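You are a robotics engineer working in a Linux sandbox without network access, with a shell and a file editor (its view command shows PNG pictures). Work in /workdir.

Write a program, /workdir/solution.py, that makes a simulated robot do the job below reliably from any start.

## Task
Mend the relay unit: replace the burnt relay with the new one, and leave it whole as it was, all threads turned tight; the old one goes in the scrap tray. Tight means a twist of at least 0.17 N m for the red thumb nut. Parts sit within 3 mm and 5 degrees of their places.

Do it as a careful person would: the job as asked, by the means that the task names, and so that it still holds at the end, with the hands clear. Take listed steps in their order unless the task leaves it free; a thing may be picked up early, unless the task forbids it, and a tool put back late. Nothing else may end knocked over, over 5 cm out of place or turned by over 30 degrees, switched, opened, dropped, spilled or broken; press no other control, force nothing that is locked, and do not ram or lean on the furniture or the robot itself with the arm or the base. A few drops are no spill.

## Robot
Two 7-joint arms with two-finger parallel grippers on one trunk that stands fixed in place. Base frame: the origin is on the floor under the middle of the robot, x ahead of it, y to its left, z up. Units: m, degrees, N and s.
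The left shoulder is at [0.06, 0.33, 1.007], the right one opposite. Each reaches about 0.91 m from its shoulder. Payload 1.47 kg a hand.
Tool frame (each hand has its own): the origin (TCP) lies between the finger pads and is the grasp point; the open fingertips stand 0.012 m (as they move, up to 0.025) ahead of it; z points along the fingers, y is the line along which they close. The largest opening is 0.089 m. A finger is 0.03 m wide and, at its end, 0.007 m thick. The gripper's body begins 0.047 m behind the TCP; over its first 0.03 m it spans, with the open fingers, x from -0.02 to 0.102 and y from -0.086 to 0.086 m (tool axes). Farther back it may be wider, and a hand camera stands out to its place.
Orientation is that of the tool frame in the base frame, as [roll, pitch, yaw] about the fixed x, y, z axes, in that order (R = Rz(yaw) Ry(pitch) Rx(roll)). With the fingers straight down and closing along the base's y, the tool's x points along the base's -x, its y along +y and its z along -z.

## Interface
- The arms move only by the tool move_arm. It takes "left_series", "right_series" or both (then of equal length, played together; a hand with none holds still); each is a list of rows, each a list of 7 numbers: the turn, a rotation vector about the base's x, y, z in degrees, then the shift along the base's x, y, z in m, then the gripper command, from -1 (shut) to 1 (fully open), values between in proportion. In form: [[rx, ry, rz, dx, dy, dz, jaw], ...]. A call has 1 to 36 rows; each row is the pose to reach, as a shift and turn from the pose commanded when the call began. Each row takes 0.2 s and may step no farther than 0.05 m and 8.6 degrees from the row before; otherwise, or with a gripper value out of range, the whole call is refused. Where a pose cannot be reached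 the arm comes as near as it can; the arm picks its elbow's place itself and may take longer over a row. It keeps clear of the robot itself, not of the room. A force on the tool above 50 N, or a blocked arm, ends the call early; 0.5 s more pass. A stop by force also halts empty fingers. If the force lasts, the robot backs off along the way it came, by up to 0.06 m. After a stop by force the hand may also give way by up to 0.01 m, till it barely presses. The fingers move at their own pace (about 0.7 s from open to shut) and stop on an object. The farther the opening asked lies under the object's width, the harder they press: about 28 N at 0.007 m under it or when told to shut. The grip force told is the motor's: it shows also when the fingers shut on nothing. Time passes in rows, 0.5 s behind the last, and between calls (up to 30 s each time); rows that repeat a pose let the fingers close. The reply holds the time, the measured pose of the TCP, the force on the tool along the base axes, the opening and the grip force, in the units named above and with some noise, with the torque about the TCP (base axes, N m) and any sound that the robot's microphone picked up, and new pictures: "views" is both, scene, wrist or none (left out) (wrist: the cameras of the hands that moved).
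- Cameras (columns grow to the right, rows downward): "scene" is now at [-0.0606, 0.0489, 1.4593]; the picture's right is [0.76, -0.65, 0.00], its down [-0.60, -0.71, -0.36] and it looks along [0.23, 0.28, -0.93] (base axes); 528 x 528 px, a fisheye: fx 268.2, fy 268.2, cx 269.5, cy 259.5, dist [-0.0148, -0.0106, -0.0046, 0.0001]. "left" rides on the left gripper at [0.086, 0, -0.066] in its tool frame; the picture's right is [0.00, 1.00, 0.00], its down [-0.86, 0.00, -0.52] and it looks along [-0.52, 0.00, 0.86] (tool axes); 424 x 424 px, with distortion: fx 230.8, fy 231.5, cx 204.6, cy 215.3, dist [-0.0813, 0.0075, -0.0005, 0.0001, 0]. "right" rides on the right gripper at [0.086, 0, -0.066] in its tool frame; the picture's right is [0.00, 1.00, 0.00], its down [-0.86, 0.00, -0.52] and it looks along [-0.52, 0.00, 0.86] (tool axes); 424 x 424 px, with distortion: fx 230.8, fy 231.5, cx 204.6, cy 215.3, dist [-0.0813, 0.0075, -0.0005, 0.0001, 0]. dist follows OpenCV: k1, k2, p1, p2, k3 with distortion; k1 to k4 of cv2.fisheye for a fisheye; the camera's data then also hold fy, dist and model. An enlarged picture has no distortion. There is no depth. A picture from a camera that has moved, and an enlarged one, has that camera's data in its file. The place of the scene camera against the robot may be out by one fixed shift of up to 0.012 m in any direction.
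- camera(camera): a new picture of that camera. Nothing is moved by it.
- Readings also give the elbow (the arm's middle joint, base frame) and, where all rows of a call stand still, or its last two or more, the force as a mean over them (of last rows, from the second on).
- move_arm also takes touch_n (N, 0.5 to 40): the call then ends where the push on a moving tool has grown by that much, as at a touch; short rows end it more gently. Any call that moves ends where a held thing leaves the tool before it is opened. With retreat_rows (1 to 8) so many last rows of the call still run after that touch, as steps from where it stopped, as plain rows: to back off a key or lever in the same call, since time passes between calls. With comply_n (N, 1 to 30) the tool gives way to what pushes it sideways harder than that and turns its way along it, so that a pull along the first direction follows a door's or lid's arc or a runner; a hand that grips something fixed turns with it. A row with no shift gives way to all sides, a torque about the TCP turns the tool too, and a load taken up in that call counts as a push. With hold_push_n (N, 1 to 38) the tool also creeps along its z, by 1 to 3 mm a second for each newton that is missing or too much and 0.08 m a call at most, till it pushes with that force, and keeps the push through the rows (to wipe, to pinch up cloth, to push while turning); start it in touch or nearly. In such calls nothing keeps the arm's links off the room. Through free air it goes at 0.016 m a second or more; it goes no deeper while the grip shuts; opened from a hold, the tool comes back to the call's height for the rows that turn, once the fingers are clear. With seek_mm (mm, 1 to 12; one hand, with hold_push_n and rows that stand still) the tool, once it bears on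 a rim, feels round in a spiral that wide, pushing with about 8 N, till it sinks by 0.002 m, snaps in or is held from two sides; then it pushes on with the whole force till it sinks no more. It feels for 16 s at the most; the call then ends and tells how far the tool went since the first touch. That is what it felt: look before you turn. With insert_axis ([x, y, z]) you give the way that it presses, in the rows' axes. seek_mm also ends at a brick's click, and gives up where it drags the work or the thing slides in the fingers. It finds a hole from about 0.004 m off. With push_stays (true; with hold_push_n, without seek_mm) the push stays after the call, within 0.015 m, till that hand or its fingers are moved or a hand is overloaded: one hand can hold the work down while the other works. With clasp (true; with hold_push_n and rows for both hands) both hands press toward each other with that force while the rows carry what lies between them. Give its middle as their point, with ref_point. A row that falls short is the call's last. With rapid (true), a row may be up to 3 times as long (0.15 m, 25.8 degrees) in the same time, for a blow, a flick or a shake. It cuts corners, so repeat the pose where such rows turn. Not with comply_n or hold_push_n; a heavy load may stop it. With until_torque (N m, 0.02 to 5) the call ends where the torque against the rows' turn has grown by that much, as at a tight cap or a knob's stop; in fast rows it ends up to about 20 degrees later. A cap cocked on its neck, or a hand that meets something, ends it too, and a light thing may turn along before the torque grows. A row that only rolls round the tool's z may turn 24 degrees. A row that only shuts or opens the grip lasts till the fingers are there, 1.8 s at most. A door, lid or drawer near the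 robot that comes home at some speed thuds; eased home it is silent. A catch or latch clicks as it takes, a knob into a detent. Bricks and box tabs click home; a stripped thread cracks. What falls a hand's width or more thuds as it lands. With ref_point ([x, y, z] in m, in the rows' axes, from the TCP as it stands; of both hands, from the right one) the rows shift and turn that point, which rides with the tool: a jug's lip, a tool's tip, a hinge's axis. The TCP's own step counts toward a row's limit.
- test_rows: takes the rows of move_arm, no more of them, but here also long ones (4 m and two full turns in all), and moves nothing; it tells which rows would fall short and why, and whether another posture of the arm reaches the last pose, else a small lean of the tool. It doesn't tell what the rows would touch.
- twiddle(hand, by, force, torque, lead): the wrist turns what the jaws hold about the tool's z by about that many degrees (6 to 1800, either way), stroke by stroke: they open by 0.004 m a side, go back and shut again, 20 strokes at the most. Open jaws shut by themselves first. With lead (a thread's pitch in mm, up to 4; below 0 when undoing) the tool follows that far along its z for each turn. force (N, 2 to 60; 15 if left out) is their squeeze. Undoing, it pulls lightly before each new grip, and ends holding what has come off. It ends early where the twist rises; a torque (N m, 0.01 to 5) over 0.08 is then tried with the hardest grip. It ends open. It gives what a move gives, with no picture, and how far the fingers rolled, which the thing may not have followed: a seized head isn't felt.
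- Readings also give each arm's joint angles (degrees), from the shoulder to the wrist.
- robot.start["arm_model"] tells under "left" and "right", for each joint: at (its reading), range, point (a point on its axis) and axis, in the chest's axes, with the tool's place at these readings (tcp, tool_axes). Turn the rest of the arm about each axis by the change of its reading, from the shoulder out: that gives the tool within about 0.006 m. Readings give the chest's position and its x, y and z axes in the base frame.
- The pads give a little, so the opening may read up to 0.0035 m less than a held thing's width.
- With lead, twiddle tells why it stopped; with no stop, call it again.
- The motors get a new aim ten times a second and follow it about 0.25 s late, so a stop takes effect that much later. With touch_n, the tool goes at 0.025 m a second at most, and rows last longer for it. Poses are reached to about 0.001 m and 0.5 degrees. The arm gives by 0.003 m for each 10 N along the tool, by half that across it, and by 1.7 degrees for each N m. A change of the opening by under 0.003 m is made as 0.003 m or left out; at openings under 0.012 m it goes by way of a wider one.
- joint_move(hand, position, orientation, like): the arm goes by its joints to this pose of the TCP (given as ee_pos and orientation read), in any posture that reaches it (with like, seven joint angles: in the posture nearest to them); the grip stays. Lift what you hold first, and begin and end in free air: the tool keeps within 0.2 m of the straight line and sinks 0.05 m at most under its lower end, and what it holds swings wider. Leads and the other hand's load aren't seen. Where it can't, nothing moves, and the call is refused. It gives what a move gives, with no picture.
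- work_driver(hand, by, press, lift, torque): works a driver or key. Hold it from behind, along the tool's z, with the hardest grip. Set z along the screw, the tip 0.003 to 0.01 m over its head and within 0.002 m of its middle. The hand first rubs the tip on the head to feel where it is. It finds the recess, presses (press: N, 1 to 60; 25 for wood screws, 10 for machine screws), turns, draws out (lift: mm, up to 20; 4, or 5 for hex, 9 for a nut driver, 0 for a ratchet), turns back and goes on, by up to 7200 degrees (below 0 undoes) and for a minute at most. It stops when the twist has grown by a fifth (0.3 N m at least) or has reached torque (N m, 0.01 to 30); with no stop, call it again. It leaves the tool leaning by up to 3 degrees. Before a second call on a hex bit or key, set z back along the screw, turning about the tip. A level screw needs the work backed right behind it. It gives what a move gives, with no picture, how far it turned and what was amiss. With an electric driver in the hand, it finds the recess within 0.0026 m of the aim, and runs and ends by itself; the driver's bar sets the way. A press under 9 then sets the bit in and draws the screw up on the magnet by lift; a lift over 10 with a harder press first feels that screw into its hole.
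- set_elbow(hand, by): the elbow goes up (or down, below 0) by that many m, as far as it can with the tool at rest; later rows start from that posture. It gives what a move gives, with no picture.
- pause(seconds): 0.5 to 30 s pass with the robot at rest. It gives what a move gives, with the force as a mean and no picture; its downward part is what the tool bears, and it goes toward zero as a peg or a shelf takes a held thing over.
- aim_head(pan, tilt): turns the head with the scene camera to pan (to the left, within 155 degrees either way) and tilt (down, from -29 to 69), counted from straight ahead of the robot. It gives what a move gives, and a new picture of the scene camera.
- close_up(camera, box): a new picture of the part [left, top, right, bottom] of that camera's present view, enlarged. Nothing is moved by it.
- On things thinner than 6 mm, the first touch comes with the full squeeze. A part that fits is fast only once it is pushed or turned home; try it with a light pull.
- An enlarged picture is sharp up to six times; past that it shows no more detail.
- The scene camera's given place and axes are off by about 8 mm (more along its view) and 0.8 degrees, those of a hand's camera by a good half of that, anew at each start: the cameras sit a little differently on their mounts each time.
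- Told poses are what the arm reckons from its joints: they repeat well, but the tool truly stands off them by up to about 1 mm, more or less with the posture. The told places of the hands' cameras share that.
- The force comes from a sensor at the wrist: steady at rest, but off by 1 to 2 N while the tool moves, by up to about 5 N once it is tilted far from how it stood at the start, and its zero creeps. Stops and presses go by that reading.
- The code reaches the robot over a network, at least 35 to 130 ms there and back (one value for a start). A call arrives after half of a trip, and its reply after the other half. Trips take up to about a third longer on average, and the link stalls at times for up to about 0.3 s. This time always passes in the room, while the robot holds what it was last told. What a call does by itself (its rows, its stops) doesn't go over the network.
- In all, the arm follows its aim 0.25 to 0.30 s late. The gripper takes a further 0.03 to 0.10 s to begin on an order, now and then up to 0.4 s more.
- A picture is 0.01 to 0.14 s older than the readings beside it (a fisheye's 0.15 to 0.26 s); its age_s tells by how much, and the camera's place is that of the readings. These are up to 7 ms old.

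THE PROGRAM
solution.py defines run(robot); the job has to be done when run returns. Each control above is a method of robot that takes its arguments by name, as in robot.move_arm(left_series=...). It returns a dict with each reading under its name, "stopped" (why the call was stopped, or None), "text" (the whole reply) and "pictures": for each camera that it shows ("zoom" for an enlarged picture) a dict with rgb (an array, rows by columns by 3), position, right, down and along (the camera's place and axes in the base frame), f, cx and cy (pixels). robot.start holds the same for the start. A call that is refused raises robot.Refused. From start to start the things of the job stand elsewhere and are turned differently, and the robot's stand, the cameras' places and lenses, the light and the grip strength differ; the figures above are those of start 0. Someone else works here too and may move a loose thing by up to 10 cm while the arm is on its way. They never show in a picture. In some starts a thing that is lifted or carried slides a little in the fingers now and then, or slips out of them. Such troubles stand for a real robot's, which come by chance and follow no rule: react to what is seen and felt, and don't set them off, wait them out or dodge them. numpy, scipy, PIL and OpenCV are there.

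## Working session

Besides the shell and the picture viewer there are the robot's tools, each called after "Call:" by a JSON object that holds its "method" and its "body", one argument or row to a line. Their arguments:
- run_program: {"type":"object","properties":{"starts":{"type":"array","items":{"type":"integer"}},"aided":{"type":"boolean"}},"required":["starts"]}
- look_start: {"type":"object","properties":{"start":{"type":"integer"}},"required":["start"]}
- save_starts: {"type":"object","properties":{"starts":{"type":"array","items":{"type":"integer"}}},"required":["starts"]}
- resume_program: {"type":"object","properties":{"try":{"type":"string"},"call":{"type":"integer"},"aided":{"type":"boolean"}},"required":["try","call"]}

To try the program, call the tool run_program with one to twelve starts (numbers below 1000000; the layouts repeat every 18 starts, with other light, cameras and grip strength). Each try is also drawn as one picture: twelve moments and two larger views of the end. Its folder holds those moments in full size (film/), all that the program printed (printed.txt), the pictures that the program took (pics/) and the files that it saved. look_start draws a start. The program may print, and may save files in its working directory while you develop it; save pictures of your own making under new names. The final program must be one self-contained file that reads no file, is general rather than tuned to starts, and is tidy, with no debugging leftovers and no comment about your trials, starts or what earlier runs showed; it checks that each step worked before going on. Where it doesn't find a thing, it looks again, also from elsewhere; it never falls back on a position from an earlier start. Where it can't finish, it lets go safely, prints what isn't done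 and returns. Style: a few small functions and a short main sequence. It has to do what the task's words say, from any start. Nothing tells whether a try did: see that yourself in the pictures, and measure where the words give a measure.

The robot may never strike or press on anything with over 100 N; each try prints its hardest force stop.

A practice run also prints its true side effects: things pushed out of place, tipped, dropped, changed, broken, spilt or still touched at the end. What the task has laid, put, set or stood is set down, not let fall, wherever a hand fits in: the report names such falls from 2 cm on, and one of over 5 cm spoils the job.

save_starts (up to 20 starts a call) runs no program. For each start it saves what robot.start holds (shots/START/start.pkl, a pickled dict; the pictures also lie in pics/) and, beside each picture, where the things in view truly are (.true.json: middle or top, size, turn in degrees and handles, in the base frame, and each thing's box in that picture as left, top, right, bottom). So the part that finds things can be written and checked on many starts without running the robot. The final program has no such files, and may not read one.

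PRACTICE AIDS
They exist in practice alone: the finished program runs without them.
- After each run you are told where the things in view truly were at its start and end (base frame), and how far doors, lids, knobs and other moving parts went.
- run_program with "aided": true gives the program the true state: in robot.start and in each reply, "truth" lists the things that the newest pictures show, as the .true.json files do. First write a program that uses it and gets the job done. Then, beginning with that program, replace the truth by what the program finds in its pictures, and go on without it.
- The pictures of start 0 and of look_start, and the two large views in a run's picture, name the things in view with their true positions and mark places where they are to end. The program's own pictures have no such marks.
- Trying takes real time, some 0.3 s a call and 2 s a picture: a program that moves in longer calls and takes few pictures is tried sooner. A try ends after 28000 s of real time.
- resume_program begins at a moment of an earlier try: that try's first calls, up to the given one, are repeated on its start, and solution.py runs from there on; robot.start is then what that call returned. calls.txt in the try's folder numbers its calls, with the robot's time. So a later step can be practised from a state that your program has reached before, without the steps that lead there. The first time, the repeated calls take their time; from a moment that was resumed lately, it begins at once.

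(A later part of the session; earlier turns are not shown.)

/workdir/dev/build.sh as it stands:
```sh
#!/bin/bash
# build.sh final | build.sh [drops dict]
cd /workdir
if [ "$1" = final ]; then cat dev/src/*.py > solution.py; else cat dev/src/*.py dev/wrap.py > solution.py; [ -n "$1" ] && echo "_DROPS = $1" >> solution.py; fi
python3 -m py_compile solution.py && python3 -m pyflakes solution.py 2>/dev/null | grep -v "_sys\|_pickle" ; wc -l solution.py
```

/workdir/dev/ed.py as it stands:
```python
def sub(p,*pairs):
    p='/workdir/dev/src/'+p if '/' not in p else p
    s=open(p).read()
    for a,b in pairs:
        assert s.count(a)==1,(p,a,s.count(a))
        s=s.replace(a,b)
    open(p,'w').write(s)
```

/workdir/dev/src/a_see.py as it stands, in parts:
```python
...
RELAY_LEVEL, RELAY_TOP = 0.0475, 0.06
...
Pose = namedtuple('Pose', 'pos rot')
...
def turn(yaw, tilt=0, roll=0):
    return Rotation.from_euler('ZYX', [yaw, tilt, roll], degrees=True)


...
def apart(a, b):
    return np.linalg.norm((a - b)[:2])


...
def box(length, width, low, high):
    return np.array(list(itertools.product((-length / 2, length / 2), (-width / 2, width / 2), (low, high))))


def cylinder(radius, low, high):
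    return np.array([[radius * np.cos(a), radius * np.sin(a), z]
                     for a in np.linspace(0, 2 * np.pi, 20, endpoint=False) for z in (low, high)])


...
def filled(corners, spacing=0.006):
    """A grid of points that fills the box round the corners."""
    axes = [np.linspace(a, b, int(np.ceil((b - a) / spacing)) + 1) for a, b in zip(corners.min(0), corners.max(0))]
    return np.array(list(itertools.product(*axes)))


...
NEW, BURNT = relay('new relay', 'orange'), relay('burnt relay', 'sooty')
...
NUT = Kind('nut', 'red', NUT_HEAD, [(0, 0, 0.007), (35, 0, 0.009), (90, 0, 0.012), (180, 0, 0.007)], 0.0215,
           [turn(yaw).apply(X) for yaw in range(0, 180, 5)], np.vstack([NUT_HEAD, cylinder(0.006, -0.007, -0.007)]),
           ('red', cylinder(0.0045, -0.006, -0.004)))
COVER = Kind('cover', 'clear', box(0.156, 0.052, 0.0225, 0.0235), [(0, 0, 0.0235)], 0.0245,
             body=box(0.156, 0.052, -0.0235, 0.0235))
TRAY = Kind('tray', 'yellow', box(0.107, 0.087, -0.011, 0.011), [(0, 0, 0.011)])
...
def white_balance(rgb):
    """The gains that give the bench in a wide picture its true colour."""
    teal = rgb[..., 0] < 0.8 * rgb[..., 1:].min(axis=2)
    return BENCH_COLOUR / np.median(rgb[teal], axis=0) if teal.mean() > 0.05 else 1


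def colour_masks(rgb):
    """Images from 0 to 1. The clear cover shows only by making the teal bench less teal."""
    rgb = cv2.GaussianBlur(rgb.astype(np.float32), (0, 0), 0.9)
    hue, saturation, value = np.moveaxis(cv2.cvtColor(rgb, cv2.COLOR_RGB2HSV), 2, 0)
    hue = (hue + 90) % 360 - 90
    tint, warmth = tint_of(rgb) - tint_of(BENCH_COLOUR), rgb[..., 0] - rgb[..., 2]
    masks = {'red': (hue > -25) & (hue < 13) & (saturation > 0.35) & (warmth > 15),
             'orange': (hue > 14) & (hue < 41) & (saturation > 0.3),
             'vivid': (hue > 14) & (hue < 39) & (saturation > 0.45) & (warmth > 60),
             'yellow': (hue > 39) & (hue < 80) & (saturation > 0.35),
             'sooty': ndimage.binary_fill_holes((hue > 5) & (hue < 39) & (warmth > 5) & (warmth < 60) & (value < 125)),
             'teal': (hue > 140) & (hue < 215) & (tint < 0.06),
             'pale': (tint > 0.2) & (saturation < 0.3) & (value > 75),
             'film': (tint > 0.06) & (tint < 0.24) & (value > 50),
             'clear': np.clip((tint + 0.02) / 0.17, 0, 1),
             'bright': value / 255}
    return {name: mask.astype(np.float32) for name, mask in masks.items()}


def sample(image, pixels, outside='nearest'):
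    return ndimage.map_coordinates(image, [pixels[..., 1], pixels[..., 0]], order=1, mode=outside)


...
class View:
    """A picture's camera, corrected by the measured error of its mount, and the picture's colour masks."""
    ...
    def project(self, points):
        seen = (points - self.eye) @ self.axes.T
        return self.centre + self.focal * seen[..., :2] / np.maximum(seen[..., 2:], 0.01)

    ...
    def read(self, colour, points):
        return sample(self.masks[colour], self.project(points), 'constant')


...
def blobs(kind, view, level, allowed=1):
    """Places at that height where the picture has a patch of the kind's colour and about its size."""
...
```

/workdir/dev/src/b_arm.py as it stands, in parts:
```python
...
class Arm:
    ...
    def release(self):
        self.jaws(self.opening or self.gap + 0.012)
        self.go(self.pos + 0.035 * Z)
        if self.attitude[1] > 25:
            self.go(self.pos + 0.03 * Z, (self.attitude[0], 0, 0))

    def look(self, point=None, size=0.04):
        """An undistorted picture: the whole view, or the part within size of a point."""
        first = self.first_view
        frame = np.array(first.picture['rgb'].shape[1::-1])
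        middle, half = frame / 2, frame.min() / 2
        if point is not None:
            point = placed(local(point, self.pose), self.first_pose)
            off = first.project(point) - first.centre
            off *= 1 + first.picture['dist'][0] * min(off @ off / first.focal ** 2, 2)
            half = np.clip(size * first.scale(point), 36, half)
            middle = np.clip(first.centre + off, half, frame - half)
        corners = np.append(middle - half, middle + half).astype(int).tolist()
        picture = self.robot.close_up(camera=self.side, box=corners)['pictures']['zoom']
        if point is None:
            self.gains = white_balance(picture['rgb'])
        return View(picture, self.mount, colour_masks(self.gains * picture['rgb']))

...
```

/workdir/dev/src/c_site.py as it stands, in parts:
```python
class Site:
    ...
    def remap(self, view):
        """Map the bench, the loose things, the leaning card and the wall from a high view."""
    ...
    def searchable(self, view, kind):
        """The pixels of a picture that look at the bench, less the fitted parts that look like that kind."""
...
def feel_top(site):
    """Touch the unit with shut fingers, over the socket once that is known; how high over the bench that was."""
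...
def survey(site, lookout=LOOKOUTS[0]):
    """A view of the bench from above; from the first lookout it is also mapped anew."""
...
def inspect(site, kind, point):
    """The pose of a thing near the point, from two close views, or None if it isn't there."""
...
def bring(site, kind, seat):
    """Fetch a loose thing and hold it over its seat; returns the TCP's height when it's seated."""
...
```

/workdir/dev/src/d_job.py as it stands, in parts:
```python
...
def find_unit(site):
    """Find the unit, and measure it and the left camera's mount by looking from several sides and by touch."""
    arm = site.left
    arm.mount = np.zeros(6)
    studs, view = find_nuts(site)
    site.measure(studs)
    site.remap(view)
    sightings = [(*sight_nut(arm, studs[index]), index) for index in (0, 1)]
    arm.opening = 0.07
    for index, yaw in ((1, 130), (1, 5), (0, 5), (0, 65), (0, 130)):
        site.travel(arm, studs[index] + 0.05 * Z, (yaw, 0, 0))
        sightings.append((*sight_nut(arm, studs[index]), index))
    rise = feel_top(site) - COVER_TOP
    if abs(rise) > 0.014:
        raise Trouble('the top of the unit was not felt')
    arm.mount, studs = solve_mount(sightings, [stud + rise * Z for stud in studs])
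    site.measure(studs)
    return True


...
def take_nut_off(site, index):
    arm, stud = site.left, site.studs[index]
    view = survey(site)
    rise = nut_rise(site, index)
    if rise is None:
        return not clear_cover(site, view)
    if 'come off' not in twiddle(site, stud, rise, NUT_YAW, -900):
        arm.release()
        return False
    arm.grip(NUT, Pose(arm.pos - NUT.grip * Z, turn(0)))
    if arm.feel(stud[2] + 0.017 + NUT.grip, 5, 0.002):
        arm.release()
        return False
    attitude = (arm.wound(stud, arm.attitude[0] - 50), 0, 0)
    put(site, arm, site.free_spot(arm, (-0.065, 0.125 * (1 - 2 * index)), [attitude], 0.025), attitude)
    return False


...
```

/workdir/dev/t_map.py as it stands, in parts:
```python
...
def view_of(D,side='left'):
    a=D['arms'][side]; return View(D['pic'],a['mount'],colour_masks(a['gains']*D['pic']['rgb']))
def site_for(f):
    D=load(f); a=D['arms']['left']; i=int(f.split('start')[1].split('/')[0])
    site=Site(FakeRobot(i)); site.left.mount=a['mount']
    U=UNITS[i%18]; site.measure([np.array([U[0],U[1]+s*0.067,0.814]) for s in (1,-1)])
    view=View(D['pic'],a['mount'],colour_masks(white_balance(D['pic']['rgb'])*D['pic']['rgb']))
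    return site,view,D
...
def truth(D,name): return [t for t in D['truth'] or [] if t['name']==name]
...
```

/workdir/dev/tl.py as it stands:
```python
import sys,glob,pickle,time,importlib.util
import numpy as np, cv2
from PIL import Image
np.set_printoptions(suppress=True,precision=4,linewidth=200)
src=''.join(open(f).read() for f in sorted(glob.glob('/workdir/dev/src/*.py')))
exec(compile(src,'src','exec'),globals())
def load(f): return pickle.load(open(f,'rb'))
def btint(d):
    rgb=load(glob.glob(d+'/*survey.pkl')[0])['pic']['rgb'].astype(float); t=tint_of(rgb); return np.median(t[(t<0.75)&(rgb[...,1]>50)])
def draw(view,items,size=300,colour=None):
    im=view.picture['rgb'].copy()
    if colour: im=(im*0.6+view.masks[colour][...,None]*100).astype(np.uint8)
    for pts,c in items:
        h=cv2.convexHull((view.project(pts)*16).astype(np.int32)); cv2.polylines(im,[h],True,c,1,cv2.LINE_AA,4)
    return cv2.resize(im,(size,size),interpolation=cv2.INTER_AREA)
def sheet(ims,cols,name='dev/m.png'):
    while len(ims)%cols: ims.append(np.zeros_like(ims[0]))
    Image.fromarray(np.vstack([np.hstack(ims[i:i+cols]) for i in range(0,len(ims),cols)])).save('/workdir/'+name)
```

View /workdir/dev/m.png

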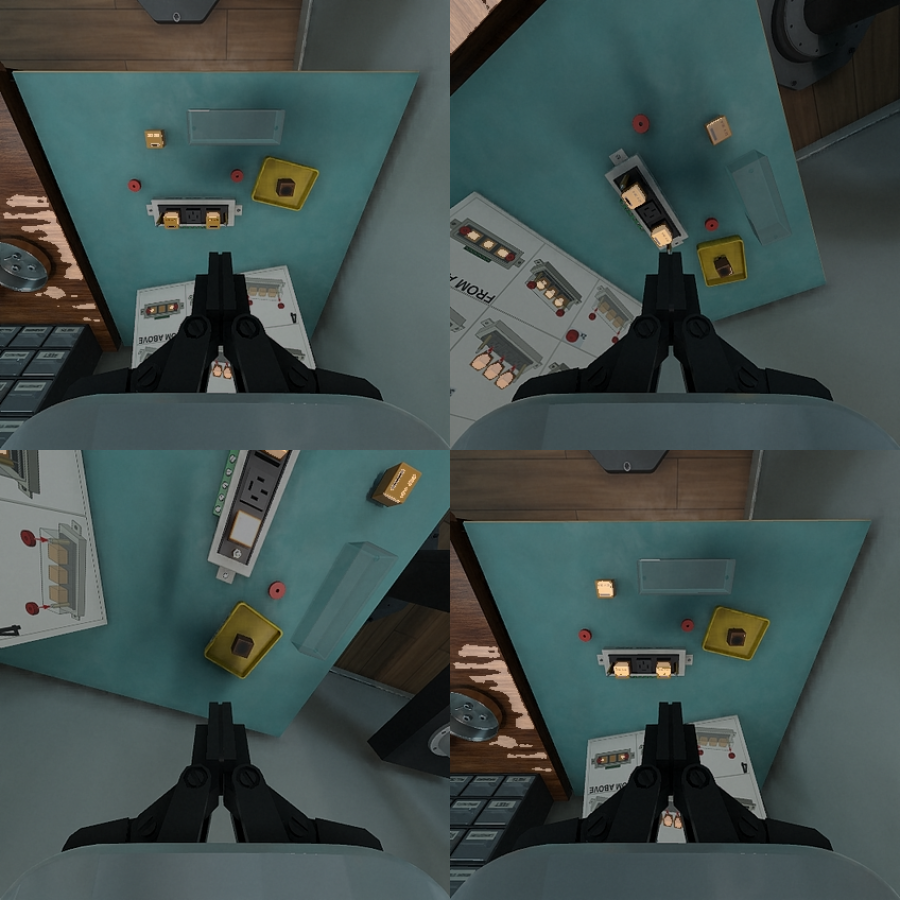

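```bash
cd /workdir; cat > dev/t_col2.py <<'E'
from t_map import *
import collections
def hsv(px):
    h=cv2.cvtColor(px[None].astype(np.float32),cv2.COLOR_RGB2HSV)[0]; h[:,0]=(h[:,0]+90)%360-90; return h
rows=[]
for d in sorted(glob.glob('runs/01[0124]_*')):
    acc=collections.defaultdict(list)
    fs=sorted(glob.glob(d+'/*survey.pkl'))
    fs=fs[:14]
    for f in fs:
        D=load(f); a=D['arms']['left']
        if not D['truth']: continue
        rgb=cv2.GaussianBlur((white_balance(D['pic']['rgb'])*D['pic']['rgb']).astype(np.float32),(0,0),0.9); v=View(D['pic'],a['mount'])
        for t in D['truth']:
            if 'centre' not in t: continue
            c=np.array(t['centre'])
            if t['name']=='relay' and c[2]<0.77: pts=c+filled(box(0.016,0.016,0,0.008),0.003); k='relay'
            elif t['name']=='scrap tray': pts=c+turn(t['yaw']).apply(filled(box(0.09,0.07,0,0),0.005)); pts=pts[np.linalg.norm(pts-c,axis=1)>0.035]; k='tray'
            elif t['name']=='red thumb nut' and c[2]<0.76: pts=c+cylinder(0.007,0.007,0.007); k='nut'
            else: continue
            p=v.project(pts)
            if p.min()<2 or p.max()>420: continue
            px=np.stack([sample(rgb[...,i],p) for i in range(3)],1); h=hsv(px)
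            acc[k].append([*np.median(h,axis=0),np.median(px[:,0]-px[:,2])])
    s=d[5:].ljust(12)
    for k in ('relay','tray','nut'):
        A=np.array(acc[k])
        if len(A): s+=f' | {k} h {A[:,0].min():.0f}-{np.median(A[:,0]):.0f}-{A[:,0].max():.0f} s {A[:,1].min():.2f} w {A[:,3].min():.0f}'
    print(s, white_balance(load(fs[0])['pic']['rgb']).round(2))
E
python3 dev/t_col2.py
```

```text
010_start11  | relay h 28-30-31 s 0.66 w 103 | tray h 48-49-50 s 0.72 w 110 | nut h 2-3-3 s 0.58 w 97 [1.03 1.05 1.04]
010_start15  | relay h 28-29-30 s 0.69 w 110 | tray h 47-49-51 s 0.78 w 117 | nut h 2-3-4 s 0.60 w 98 [1.21 1.21 1.23]
010_start3   | relay h 28-30-31 s 0.63 w 130 | tray h 49-50-52 s 0.71 w 115 | nut h 2-3-3 s 0.59 w 103 [1.18 1.15 1.12]
010_start5   | relay h 29-30-31 s 0.67 w 138 | tray h 47-48-48 s 0.61 w 99 | nut h 2-3-3 s 0.60 w 66 [1.23 1.24 1.31]
010_start8   | relay h 27-29-31 s 0.64 w 148 | tray h 48-49-50 s 0.72 w 112 | nut h 2-3-3 s 0.60 w 93 [1.25 1.22 1.11]
010_start9   | relay h 28-30-30 s 0.67 w 131 | tray h 48-49-50 s 0.76 w 119 | nut h 2-3-4 s 0.58 w 96 [1.11 1.11 1.1 ]
011_start18  | relay h 26-27-29 s 0.62 w 127 | tray h 47-48-49 s 0.69 w 93 | nut h 2-3-3 s 0.57 w 96 [1.1  1.07 1.03]
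011_start19  | relay h 25-27-28 s 0.70 w 158 | tray h 47-48-48 s 0.79 w 116 | nut h 2-3-3 s 0.59 w 104 [1.54 1.63 1.63]
011_start20  | relay h 27-29-30 s 0.65 w 109 | tray h 47-48-49 s 0.71 w 103 | nut h 2-3-3 s 0.57 w 97 [1.08 1.08 1.11]
011_start22  | relay h 29-30-32 s 0.65 w 64 | tray h 49-50-51 s 0.75 w 108 | nut h 2-3-3 s 0.58 w 103 [1.01 0.97 0.92]
011_start24  | relay h 28-30-31 s 0.65 w 108 | tray h 48-49-51 s 0.77 w 115 | nut h 2-3-4 s 0.59 w 101 [1.07 1.06 1.03]
011_start25  | relay h 29-31-32 s 0.64 w 98 | tray h 49-49-50 s 0.72 w 104 | nut h 2-3-3 s 0.58 w 83 [1.04 1.07 1.08]
011_start28  | relay h 29-29-31 s 0.60 w 101 | tray h 50-51-51 s 0.69 w 86 | nut h 2-3-3 s 0.57 w 56 [1.05 1.05 1.07]
011_start30  | relay h 29-30-31 s 0.66 w 99 | tray h 48-49-50 s 0.73 w 110 | nut h 2-3-4 s 0.58 w 92 [1.08 1.07 1.11]
011_start31  | relay h 28-29-30 s 0.69 w 148 | tray h 47-48-49 s 0.73 w 105 | nut h 3-3-3 s 0.56 w 100 [1.08 1.06 1.05]
011_start32  | relay h 24-28-28 s 0.54 w 119 | tray h 48-49-51 s 0.70 w 102 | nut h 2-3-3 s 0.59 w 96 [1.43 1.38 1.28]
011_start34  | relay h 28-31-33 s 0.63 w 103 | tray h 50-50-51 s 0.74 w 115 | nut h 2-3-3 s 0.58 w 94 [0.84 0.93 0.93]
011_start35  | relay h 30-30-33 s 0.61 w 108 | tray h 49-50-51 s 0.76 w 101 | nut h 2-3-3 s 0.56 w 61 [0.82 0.88 0.94]
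012_start21  | relay h 26-27-28 s 0.67 w 139 | tray h 47-48-49 s 0.72 w 111 | nut h 2-3-3 s 0.57 w 102 [1.36 1.35 1.26]
012_start23  | relay h 30-31-37 s 0.60 w 127 | tray h 47-48-49 s 0.59 w 93 | nut h 2-3-3 s 0.58 w 68 [0.96 0.96 0.91]
012_start26  | relay h 26-29-30 s 0.70 w 166 | tray h 47-48-48 s 0.76 w 114 | nut h 2-3-4 s 0.61 w 89 [1.38 1.36 1.39]
012_start27  | relay h 28-29-30 s 0.67 w 116 | tray h 47-49-50 s 0.77 w 118 | nut h 2-3-4 s 0.58 w 91 [1.31 1.36 1.42]
012_start28  | relay h 28-29-33 s 0.59 w 94 | tray h 49-51-52 s 0.69 w 88 | nut h 2-3-3 s 0.57 w 56 [1.04 1.03 1.06]
012_start29  | relay h 32-33-37 s 0.63 w 82 | tray h 49-50-51 s 0.72 w 112 | nut h 3-3-4 s 0.57 w 96 [0.84 0.87 0.89]
012_start30  | relay h 29-30-31 s 0.66 w 104 | tray h 49-49-50 s 0.73 w 111 | nut h 2-3-4 s 0.59 w 88 [1.08 1.07 1.11]
012_start33  | relay h 27-29-31 s 0.62 w 106 | tray h 49-50-51 s 0.75 w 108 | nut h 2-3-3 s 0.57 w 86 [0.9  0.92 0.85]
012_start35  | relay h 31-33-37 s 0.62 w 105 | tray h 49-50-51 s 0.76 w 101 | nut h 2-3-3 s 0.56 w 61 [0.82 0.88 0.94]
012_start36  | relay h 27-28-29 s 0.63 w 124 | tray h 47-48-49 s 0.70 w 96 | nut h 2-3-3 s 0.59 w 91 [1.18 1.19 1.2 ]
012_start38  | relay h 30-31-32 s 0.64 w 115 | tray h 48-49-49 s 0.72 w 108 | nut h 2-3-4 s 0.58 w 86 [0.95 1.04 1.13]
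012_start52  | relay h 27-28-29 s 0.53 w 117 | tray h 48-49-50 s 0.74 w 115 | nut h 2-3-3 s 0.58 w 98 [1.18 1.17 1.17]
014_start0   | relay h 27-29-30 s 0.61 w 127 | tray h 47-48-49 s 0.71 w 97 | nut h 2-3-3 s 0.61 w 88 [1.29 1.36 1.35]
014_start1   | relay h 27-28-29 s 0.69 w 151 | tray h 48-49-49 s 0.78 w 113 | nut h 3-3-4 s 0.58 w 105 [1.25 1.31 1.33]
014_start11  | relay h 28-30-31 s 0.66 w 107 | tray h 48-49-50 s 0.73 w 110 | nut h 2-3-3 s 0.58 w 100 [1.03 1.05 1.04]
014_start13  | relay h 29-32-32 s 0.67 w 128 | tray h 48-49-50 s 0.74 w 113 | nut h 2-3-4 s 0.55 w 71 [0.89 0.95 1.01]
014_start14  | relay h 27-30-31 s 0.49 w 106 | tray h 49-49-50 s 0.70 w 105 | nut h 3-3-3 s 0.57 w 85 [1.07 1.09 1.1 ]
014_start16  | relay h 28-29-30 s 0.68 w 153 | tray h 48-49-51 s 0.77 w 114 | nut h 2-3-4 s 0.57 w 107 [1.33 1.31 1.28]
014_start17  | relay h 27-29-30 s 0.55 w 117 | tray h 49-49-51 s 0.77 w 117 | nut h 2-3-3 s 0.57 w 76 [1.08 1.09 1.12]
014_start4   | relay h 29-29-31 s 0.66 w 96 | tray h 49-49-51 s 0.76 w 114 | nut h 2-3-3 s 0.57 w 94 [1.   1.04 0.99]
014_start6   | relay h 28-29-30 s 0.66 w 103 | tray h 48-49-49 s 0.79 w 141 | nut h 2-3-3 s 0.62 w 104 [1.21 1.3  1.39]
014_start7   | relay h 35-36-39 s 0.55 w 76 | tray h 51-51-52 s 0.69 w 103 | nut h 3-3-4 s 0.58 w 73 [0.78 0.82 0.8 ]
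```

```bash
cd /workdir; cat > dev/t_x.py <<'E'
from t_map import *
for f in ['runs/014_start7/0296_inspect.pkl','runs/014_start7/0286_survey.pkl']+sorted(glob.glob('runs/012_start35/*inspect.pkl'))[:2]+sorted(glob.glob('runs/012_start29/*inspect.pkl'))[4:6]:
    D=load(f); rgb=D['pic']['rgb'].reshape(-1,3).astype(float)
    m=(rgb[:,0]>rgb[:,2]+60)&(rgb[:,0]>rgb[:,1]+15)
    px=rgb[m]; print(f,m.sum())
    for g in range(60,240,20):
        s=px[(px[:,1]>=g)&(px[:,1]<g+20)]
        if len(s)>8: print('  ',g,len(s),np.median(s,axis=0),np.percentile(s[:,0],[10,90]))
E
python3 dev/t_x.py; python3 - <<'E'
import pickle,glob,numpy as np
for i in range(18):
    D=pickle.load(open(f'/workdir/shots/{i}/start.pkl','rb'))
    out=[]
    for c in ('left','right'):
        rgb=D['pictures'][c]['rgb']; t=rgb[...,0]<0.8*rgb[...,1:].min(axis=2); out.append(np.median(rgb[t],axis=0))
    print(i,out)
E
```

```text
runs/014_start7/0296_inspect.pkl 6168
   60 77 [105.  67.  25.] [ 94.  129.6]
   80 2279 [141.  94.  25.] [121. 164.]
   100 2615 [181. 109.  16.] [156.4 198. ]
   120 696 [203. 124.  43.] [181.5 209. ]
   140 193 [213. 147.  86.] [199. 223.]
   160 142 [224. 170. 126.] [212. 229.]
   180 31 [230. 184. 145.] [225. 241.]
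   200 26 [255.  213.5 176. ] [253. 255.]
   220 26 [255.  224.5 189.5] [255. 255.]
runs/014_start7/0286_survey.pkl 10625
   60 2576 [113.  71.  41.] [103. 125.]
   80 2740 [138.  89.  58.] [125.9 151. ]
   100 1539 [158. 108.  77.] [146. 173.]
   120 1067 [165. 129.  96.] [153.  181.4]
   140 629 [181. 149.  73.] [170. 195.]
   160 697 [199. 169.  60.] [189. 209.]
   180 587 [226. 190.  80.] [212. 255.]
   200 210 [255. 205. 116.] [231. 255.]
   220 18 [255.  223.5 121. ] [241.8 255. ]
runs/012_start35/0031_inspect.pkl 6403
   60 149 [108.  77.  46.] [ 91. 111.]
   80 308 [115.5  87.   50. ] [110. 132.]
   100 4224 [189. 116.  34.] [142. 192.]
   120 1307 [200. 125.  46.] [193. 210.]
   140 350 [220. 147.  72.] [213. 229.]
   160 15 [206. 167.  71.] [198. 219.]
   180 23 [233. 187.  84.] [221.8 243.6]
   200 10 [243. 204. 110.] [232.1 252.3]
   220 16 [255.  229.5 115. ] [248. 255.]
runs/012_start35/0033_inspect.pkl 11697
   60 2644 [108.  71.  41.] [ 99. 117.]
   80 3262 [130.  90.  38.] [120. 144.]
   100 4702 [183. 113.  36.] [143. 190.]
   120 987 [194. 124.  43.] [159. 204.]
   140 45 [189. 143.  65.] [176.  212.6]
runs/012_start29/0075_inspect.pkl 6575
   60 40 [120.5  68.5  14. ] [105.9 135.4]
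   80 55 [144.  89.  34.] [122.4 156. ]
   100 2275 [176. 115.  37.] [140.  194.6]
   120 2978 [214. 130.  23.] [181. 232.]
   140 821 [236. 144.  49.] [212. 242.]
   160 195 [246. 168.  87.] [231. 254.]
   180 56 [255. 188. 115.] [242. 255.]
   200 36 [255.  210.  139.5] [255. 255.]
   220 22 [255.  231.5 163. ] [255. 255.]
runs/012_start29/0077_inspect.pkl 7247
   60 383 [111.  78.  27.] [103. 115.]
   80 2150 [120.  84.  29.] [115. 128.]
   100 3468 [166. 109.  46.] [158. 181.]
   120 1084 [199. 127.  48.] [174. 219.]
   140 106 [202. 145.  90.] [179. 217.]
   160 16 [224.5 170.  114.5] [211.5 230.5]
0 [array([ 65., 106., 104.]), array([ 77., 129., 128.])]
1 [array([ 64., 100.,  96.]), array([ 71., 118., 119.])]
2 [array([ 74., 120., 116.]), array([ 96., 154., 149.])]
3 [array([ 73., 122., 123.]), array([ 96., 152., 147.])]
4 [array([ 69., 114., 116.]), array([ 88., 144., 149.])]
5 [array([ 62., 103.,  96.]), array([120., 195., 187.])]
6 [array([ 66., 104.,  94.]), array([ 82., 130., 121.])]
7 [array([104., 168., 169.]), array([118., 184., 188.])]
8 [array([ 83., 143., 152.]), array([104., 167., 172.])]
9 [array([ 72., 121., 118.]), array([ 81., 138., 140.])]
10 [array([ 72., 118., 121.]), array([103., 167., 170.])]
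11 [array([ 80., 131., 129.]), array([ 86., 141., 136.])]
12 [array([ 80., 131., 132.]), array([113., 179., 180.])]
13 [array([ 96., 150., 139.]), array([127., 192., 178.])]
14 [array([ 88., 144., 139.]), array([ 92., 151., 143.])]
15 [array([57., 94., 91.]), array([ 90., 142., 135.])]
16 [array([57., 98., 97.]), array([ 72., 124., 125.])]
17 [array([ 73., 123., 117.]), array([ 94., 151., 145.])]
```

```bash
cd /workdir/dev; python3 - <<'E'
from ed import sub
sub('a_see.py',
('''def colour_masks(rgb):
    """Images from 0 to 1. The clear cover shows only by making the teal bench less teal."""
    rgb = cv2.GaussianBlur(rgb.astype(np.float32), (0, 0), 0.9)
''','''def unclipped(rgb):
    """Orange that is too bright for the camera looks yellow; this gives it back its red."""
    red, green, blue = np.moveaxis(rgb.astype(float), 2, 0)
    return np.dstack([np.maximum(red, (red > 250) * (2 * green - blue)), green, blue])


def colour_masks(rgb):
    """Images from 0 to 1. The clear cover shows only by making the teal bench less teal."""
    rgb = cv2.GaussianBlur(rgb.astype(np.float32), (0, 0), 0.9)
'''),
("'vivid': (hue > 14) & (hue < 39)","'vivid': (hue > 14) & (hue < 42)"))
sub('b_arm.py',("colour_masks(self.gains * picture['rgb'])","colour_masks(self.gains * unclipped(picture['rgb']))"))
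sub('d_job.py',
('''    arm = site.left
    height = bring(site, NEW, site.socket)
''','''    arm = site.left
    if abs(feel_top(site) - RELAY_TOP) < 0.002:
        return True
    height = bring(site, NEW, site.socket)
'''),
('''    arm.release()
    return abs(feel_top(site) - RELAY_TOP) < 0.002
''','''    arm.release()
    return False
'''))
E
sed -i "s/colour_masks(a\['gains'\]\*D\['pic'\]\['rgb'\])/colour_masks(a['gains']*unclipped(D['pic']['rgb']))/; s/colour_masks(white_balance(D\['pic'\]\['rgb'\])\*D\['pic'\]\['rgb'\])/colour_masks(white_balance(D['pic']['rgb'])*unclipped(D['pic']['rgb']))/" t_map.py
cd ..; cat > dev/t_x.py <<'E'
from t_map import *
import collections
miss=collections.Counter(); tot=collections.Counter(); extra=collections.Counter()
for d in sorted(glob.glob('runs/01[0124]_*')):
    log=open(d+'/log.txt').read()
    for f in sorted(glob.glob(d+'/*survey.pkl'))[:22]:
        site,view,D=site_for(f)
        if not D['truth'] or D['arms']['left']['pos'][2]<1.05: continue
        site.remap(view)
        rel=[np.array(t['centre']) for t in truth(D,'relay')+truth(D,'burnt relay')]
        site.relays=[p for p in site.relays if any(np.linalg.norm(p.pos-r)<0.012 for r in rel)]
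        cov=truth(D,'clear relay cover')
        site.cover=Pose(np.array(cov[0]['centre']),turn(cov[0]['yaw'])) if cov else None
        nuts=[np.array(t['centre']) for t in truth(D,'red thumb nut')]
        site.nut_on=[any(np.linalg.norm(n-s)<0.01 for n in nuts) for s in site.studs]
        for K,name in ((NEW,'relay'),(TRAY,'scrap tray'),(NUT,'red thumb nut'),(COVER,'clear relay cover'),(BURNT,'burnt relay')):
            want=[np.array(t['centre']) for t in truth(D,name) if t['centre'][2]<0.772]
            got=blobs(K,view,site.level+np.ptp(K.body[:,2])/2,site.searchable(view,K))
            for w in want:
                tot[name]+=1
                if not any(apart(g,w)<0.04 for g in got): miss[name]+=1; print('miss',name,f,w)
            e=[g for g in got if not any(apart(g,w)<0.04 for w in want)]
            if e and want: extra[name]+=1
print(tot,miss,extra)
E
python3 dev/t_x.py | tail -60
```

```text
miss burnt relay runs/010_start5/0199_survey.pkl [0.392 0.091 0.762]
miss burnt relay runs/010_start5/0212_survey.pkl [0.392 0.091 0.762]
miss burnt relay runs/010_start5/0244_survey.pkl [0.392 0.091 0.762]
miss burnt relay runs/010_start5/0273_survey.pkl [0.392 0.091 0.762]
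miss burnt relay runs/010_start5/0287_survey.pkl [0.392 0.091 0.762]
miss burnt relay runs/010_start5/0316_survey.pkl [0.392 0.091 0.762]
miss burnt relay runs/010_start5/0345_survey.pkl [0.392 0.091 0.762]
miss burnt relay runs/010_start5/0374_survey.pkl [0.392 0.091 0.762]
miss burnt relay runs/010_start5/0403_survey.pkl [0.392 0.091 0.762]
miss burnt relay runs/010_start5/0432_survey.pkl [0.392 0.091 0.762]
miss burnt relay runs/010_start5/0461_survey.pkl [0.392 0.091 0.762]
miss burnt relay runs/012_start23/0193_survey.pkl [0.39  0.092 0.762]
miss burnt relay runs/012_start23/0210_survey.pkl [0.39  0.092 0.762]
miss burnt relay runs/012_start23/0243_survey.pkl [0.39  0.092 0.762]
miss burnt relay runs/012_start23/0265_survey.pkl [0.39  0.092 0.762]
miss burnt relay runs/012_start23/0295_survey.pkl [0.39  0.092 0.762]
miss burnt relay runs/012_start23/0302_survey.pkl [0.39  0.092 0.762]
miss burnt relay runs/012_start23/0325_survey.pkl [0.39  0.092 0.762]
miss burnt relay runs/012_start23/0368_survey.pkl [0.39  0.092 0.762]
miss burnt relay runs/012_start23/0375_survey.pkl [0.39  0.092 0.762]
miss burnt relay runs/012_start23/0399_survey.pkl [0.39  0.092 0.762]
miss burnt relay runs/012_start23/0441_survey.pkl [0.39  0.092 0.762]
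Counter({'red thumb nut': 1001, 'scrap tray': 821, 'relay': 547, 'burnt relay': 395, 'clear relay cover': 254}) Counter({'burnt relay': 22}) Counter({'burnt relay': 16, 'clear relay cover': 12, 'red thumb nut': 9, 'relay': 1})
```

```bash
cd /workdir; dev/build.sh "{'nut':(0.35,2),'cover':(0.3,1),'new relay':(0.35,2),'burnt relay':(0.4,1)}"
```

```text
1192 solution.py
```

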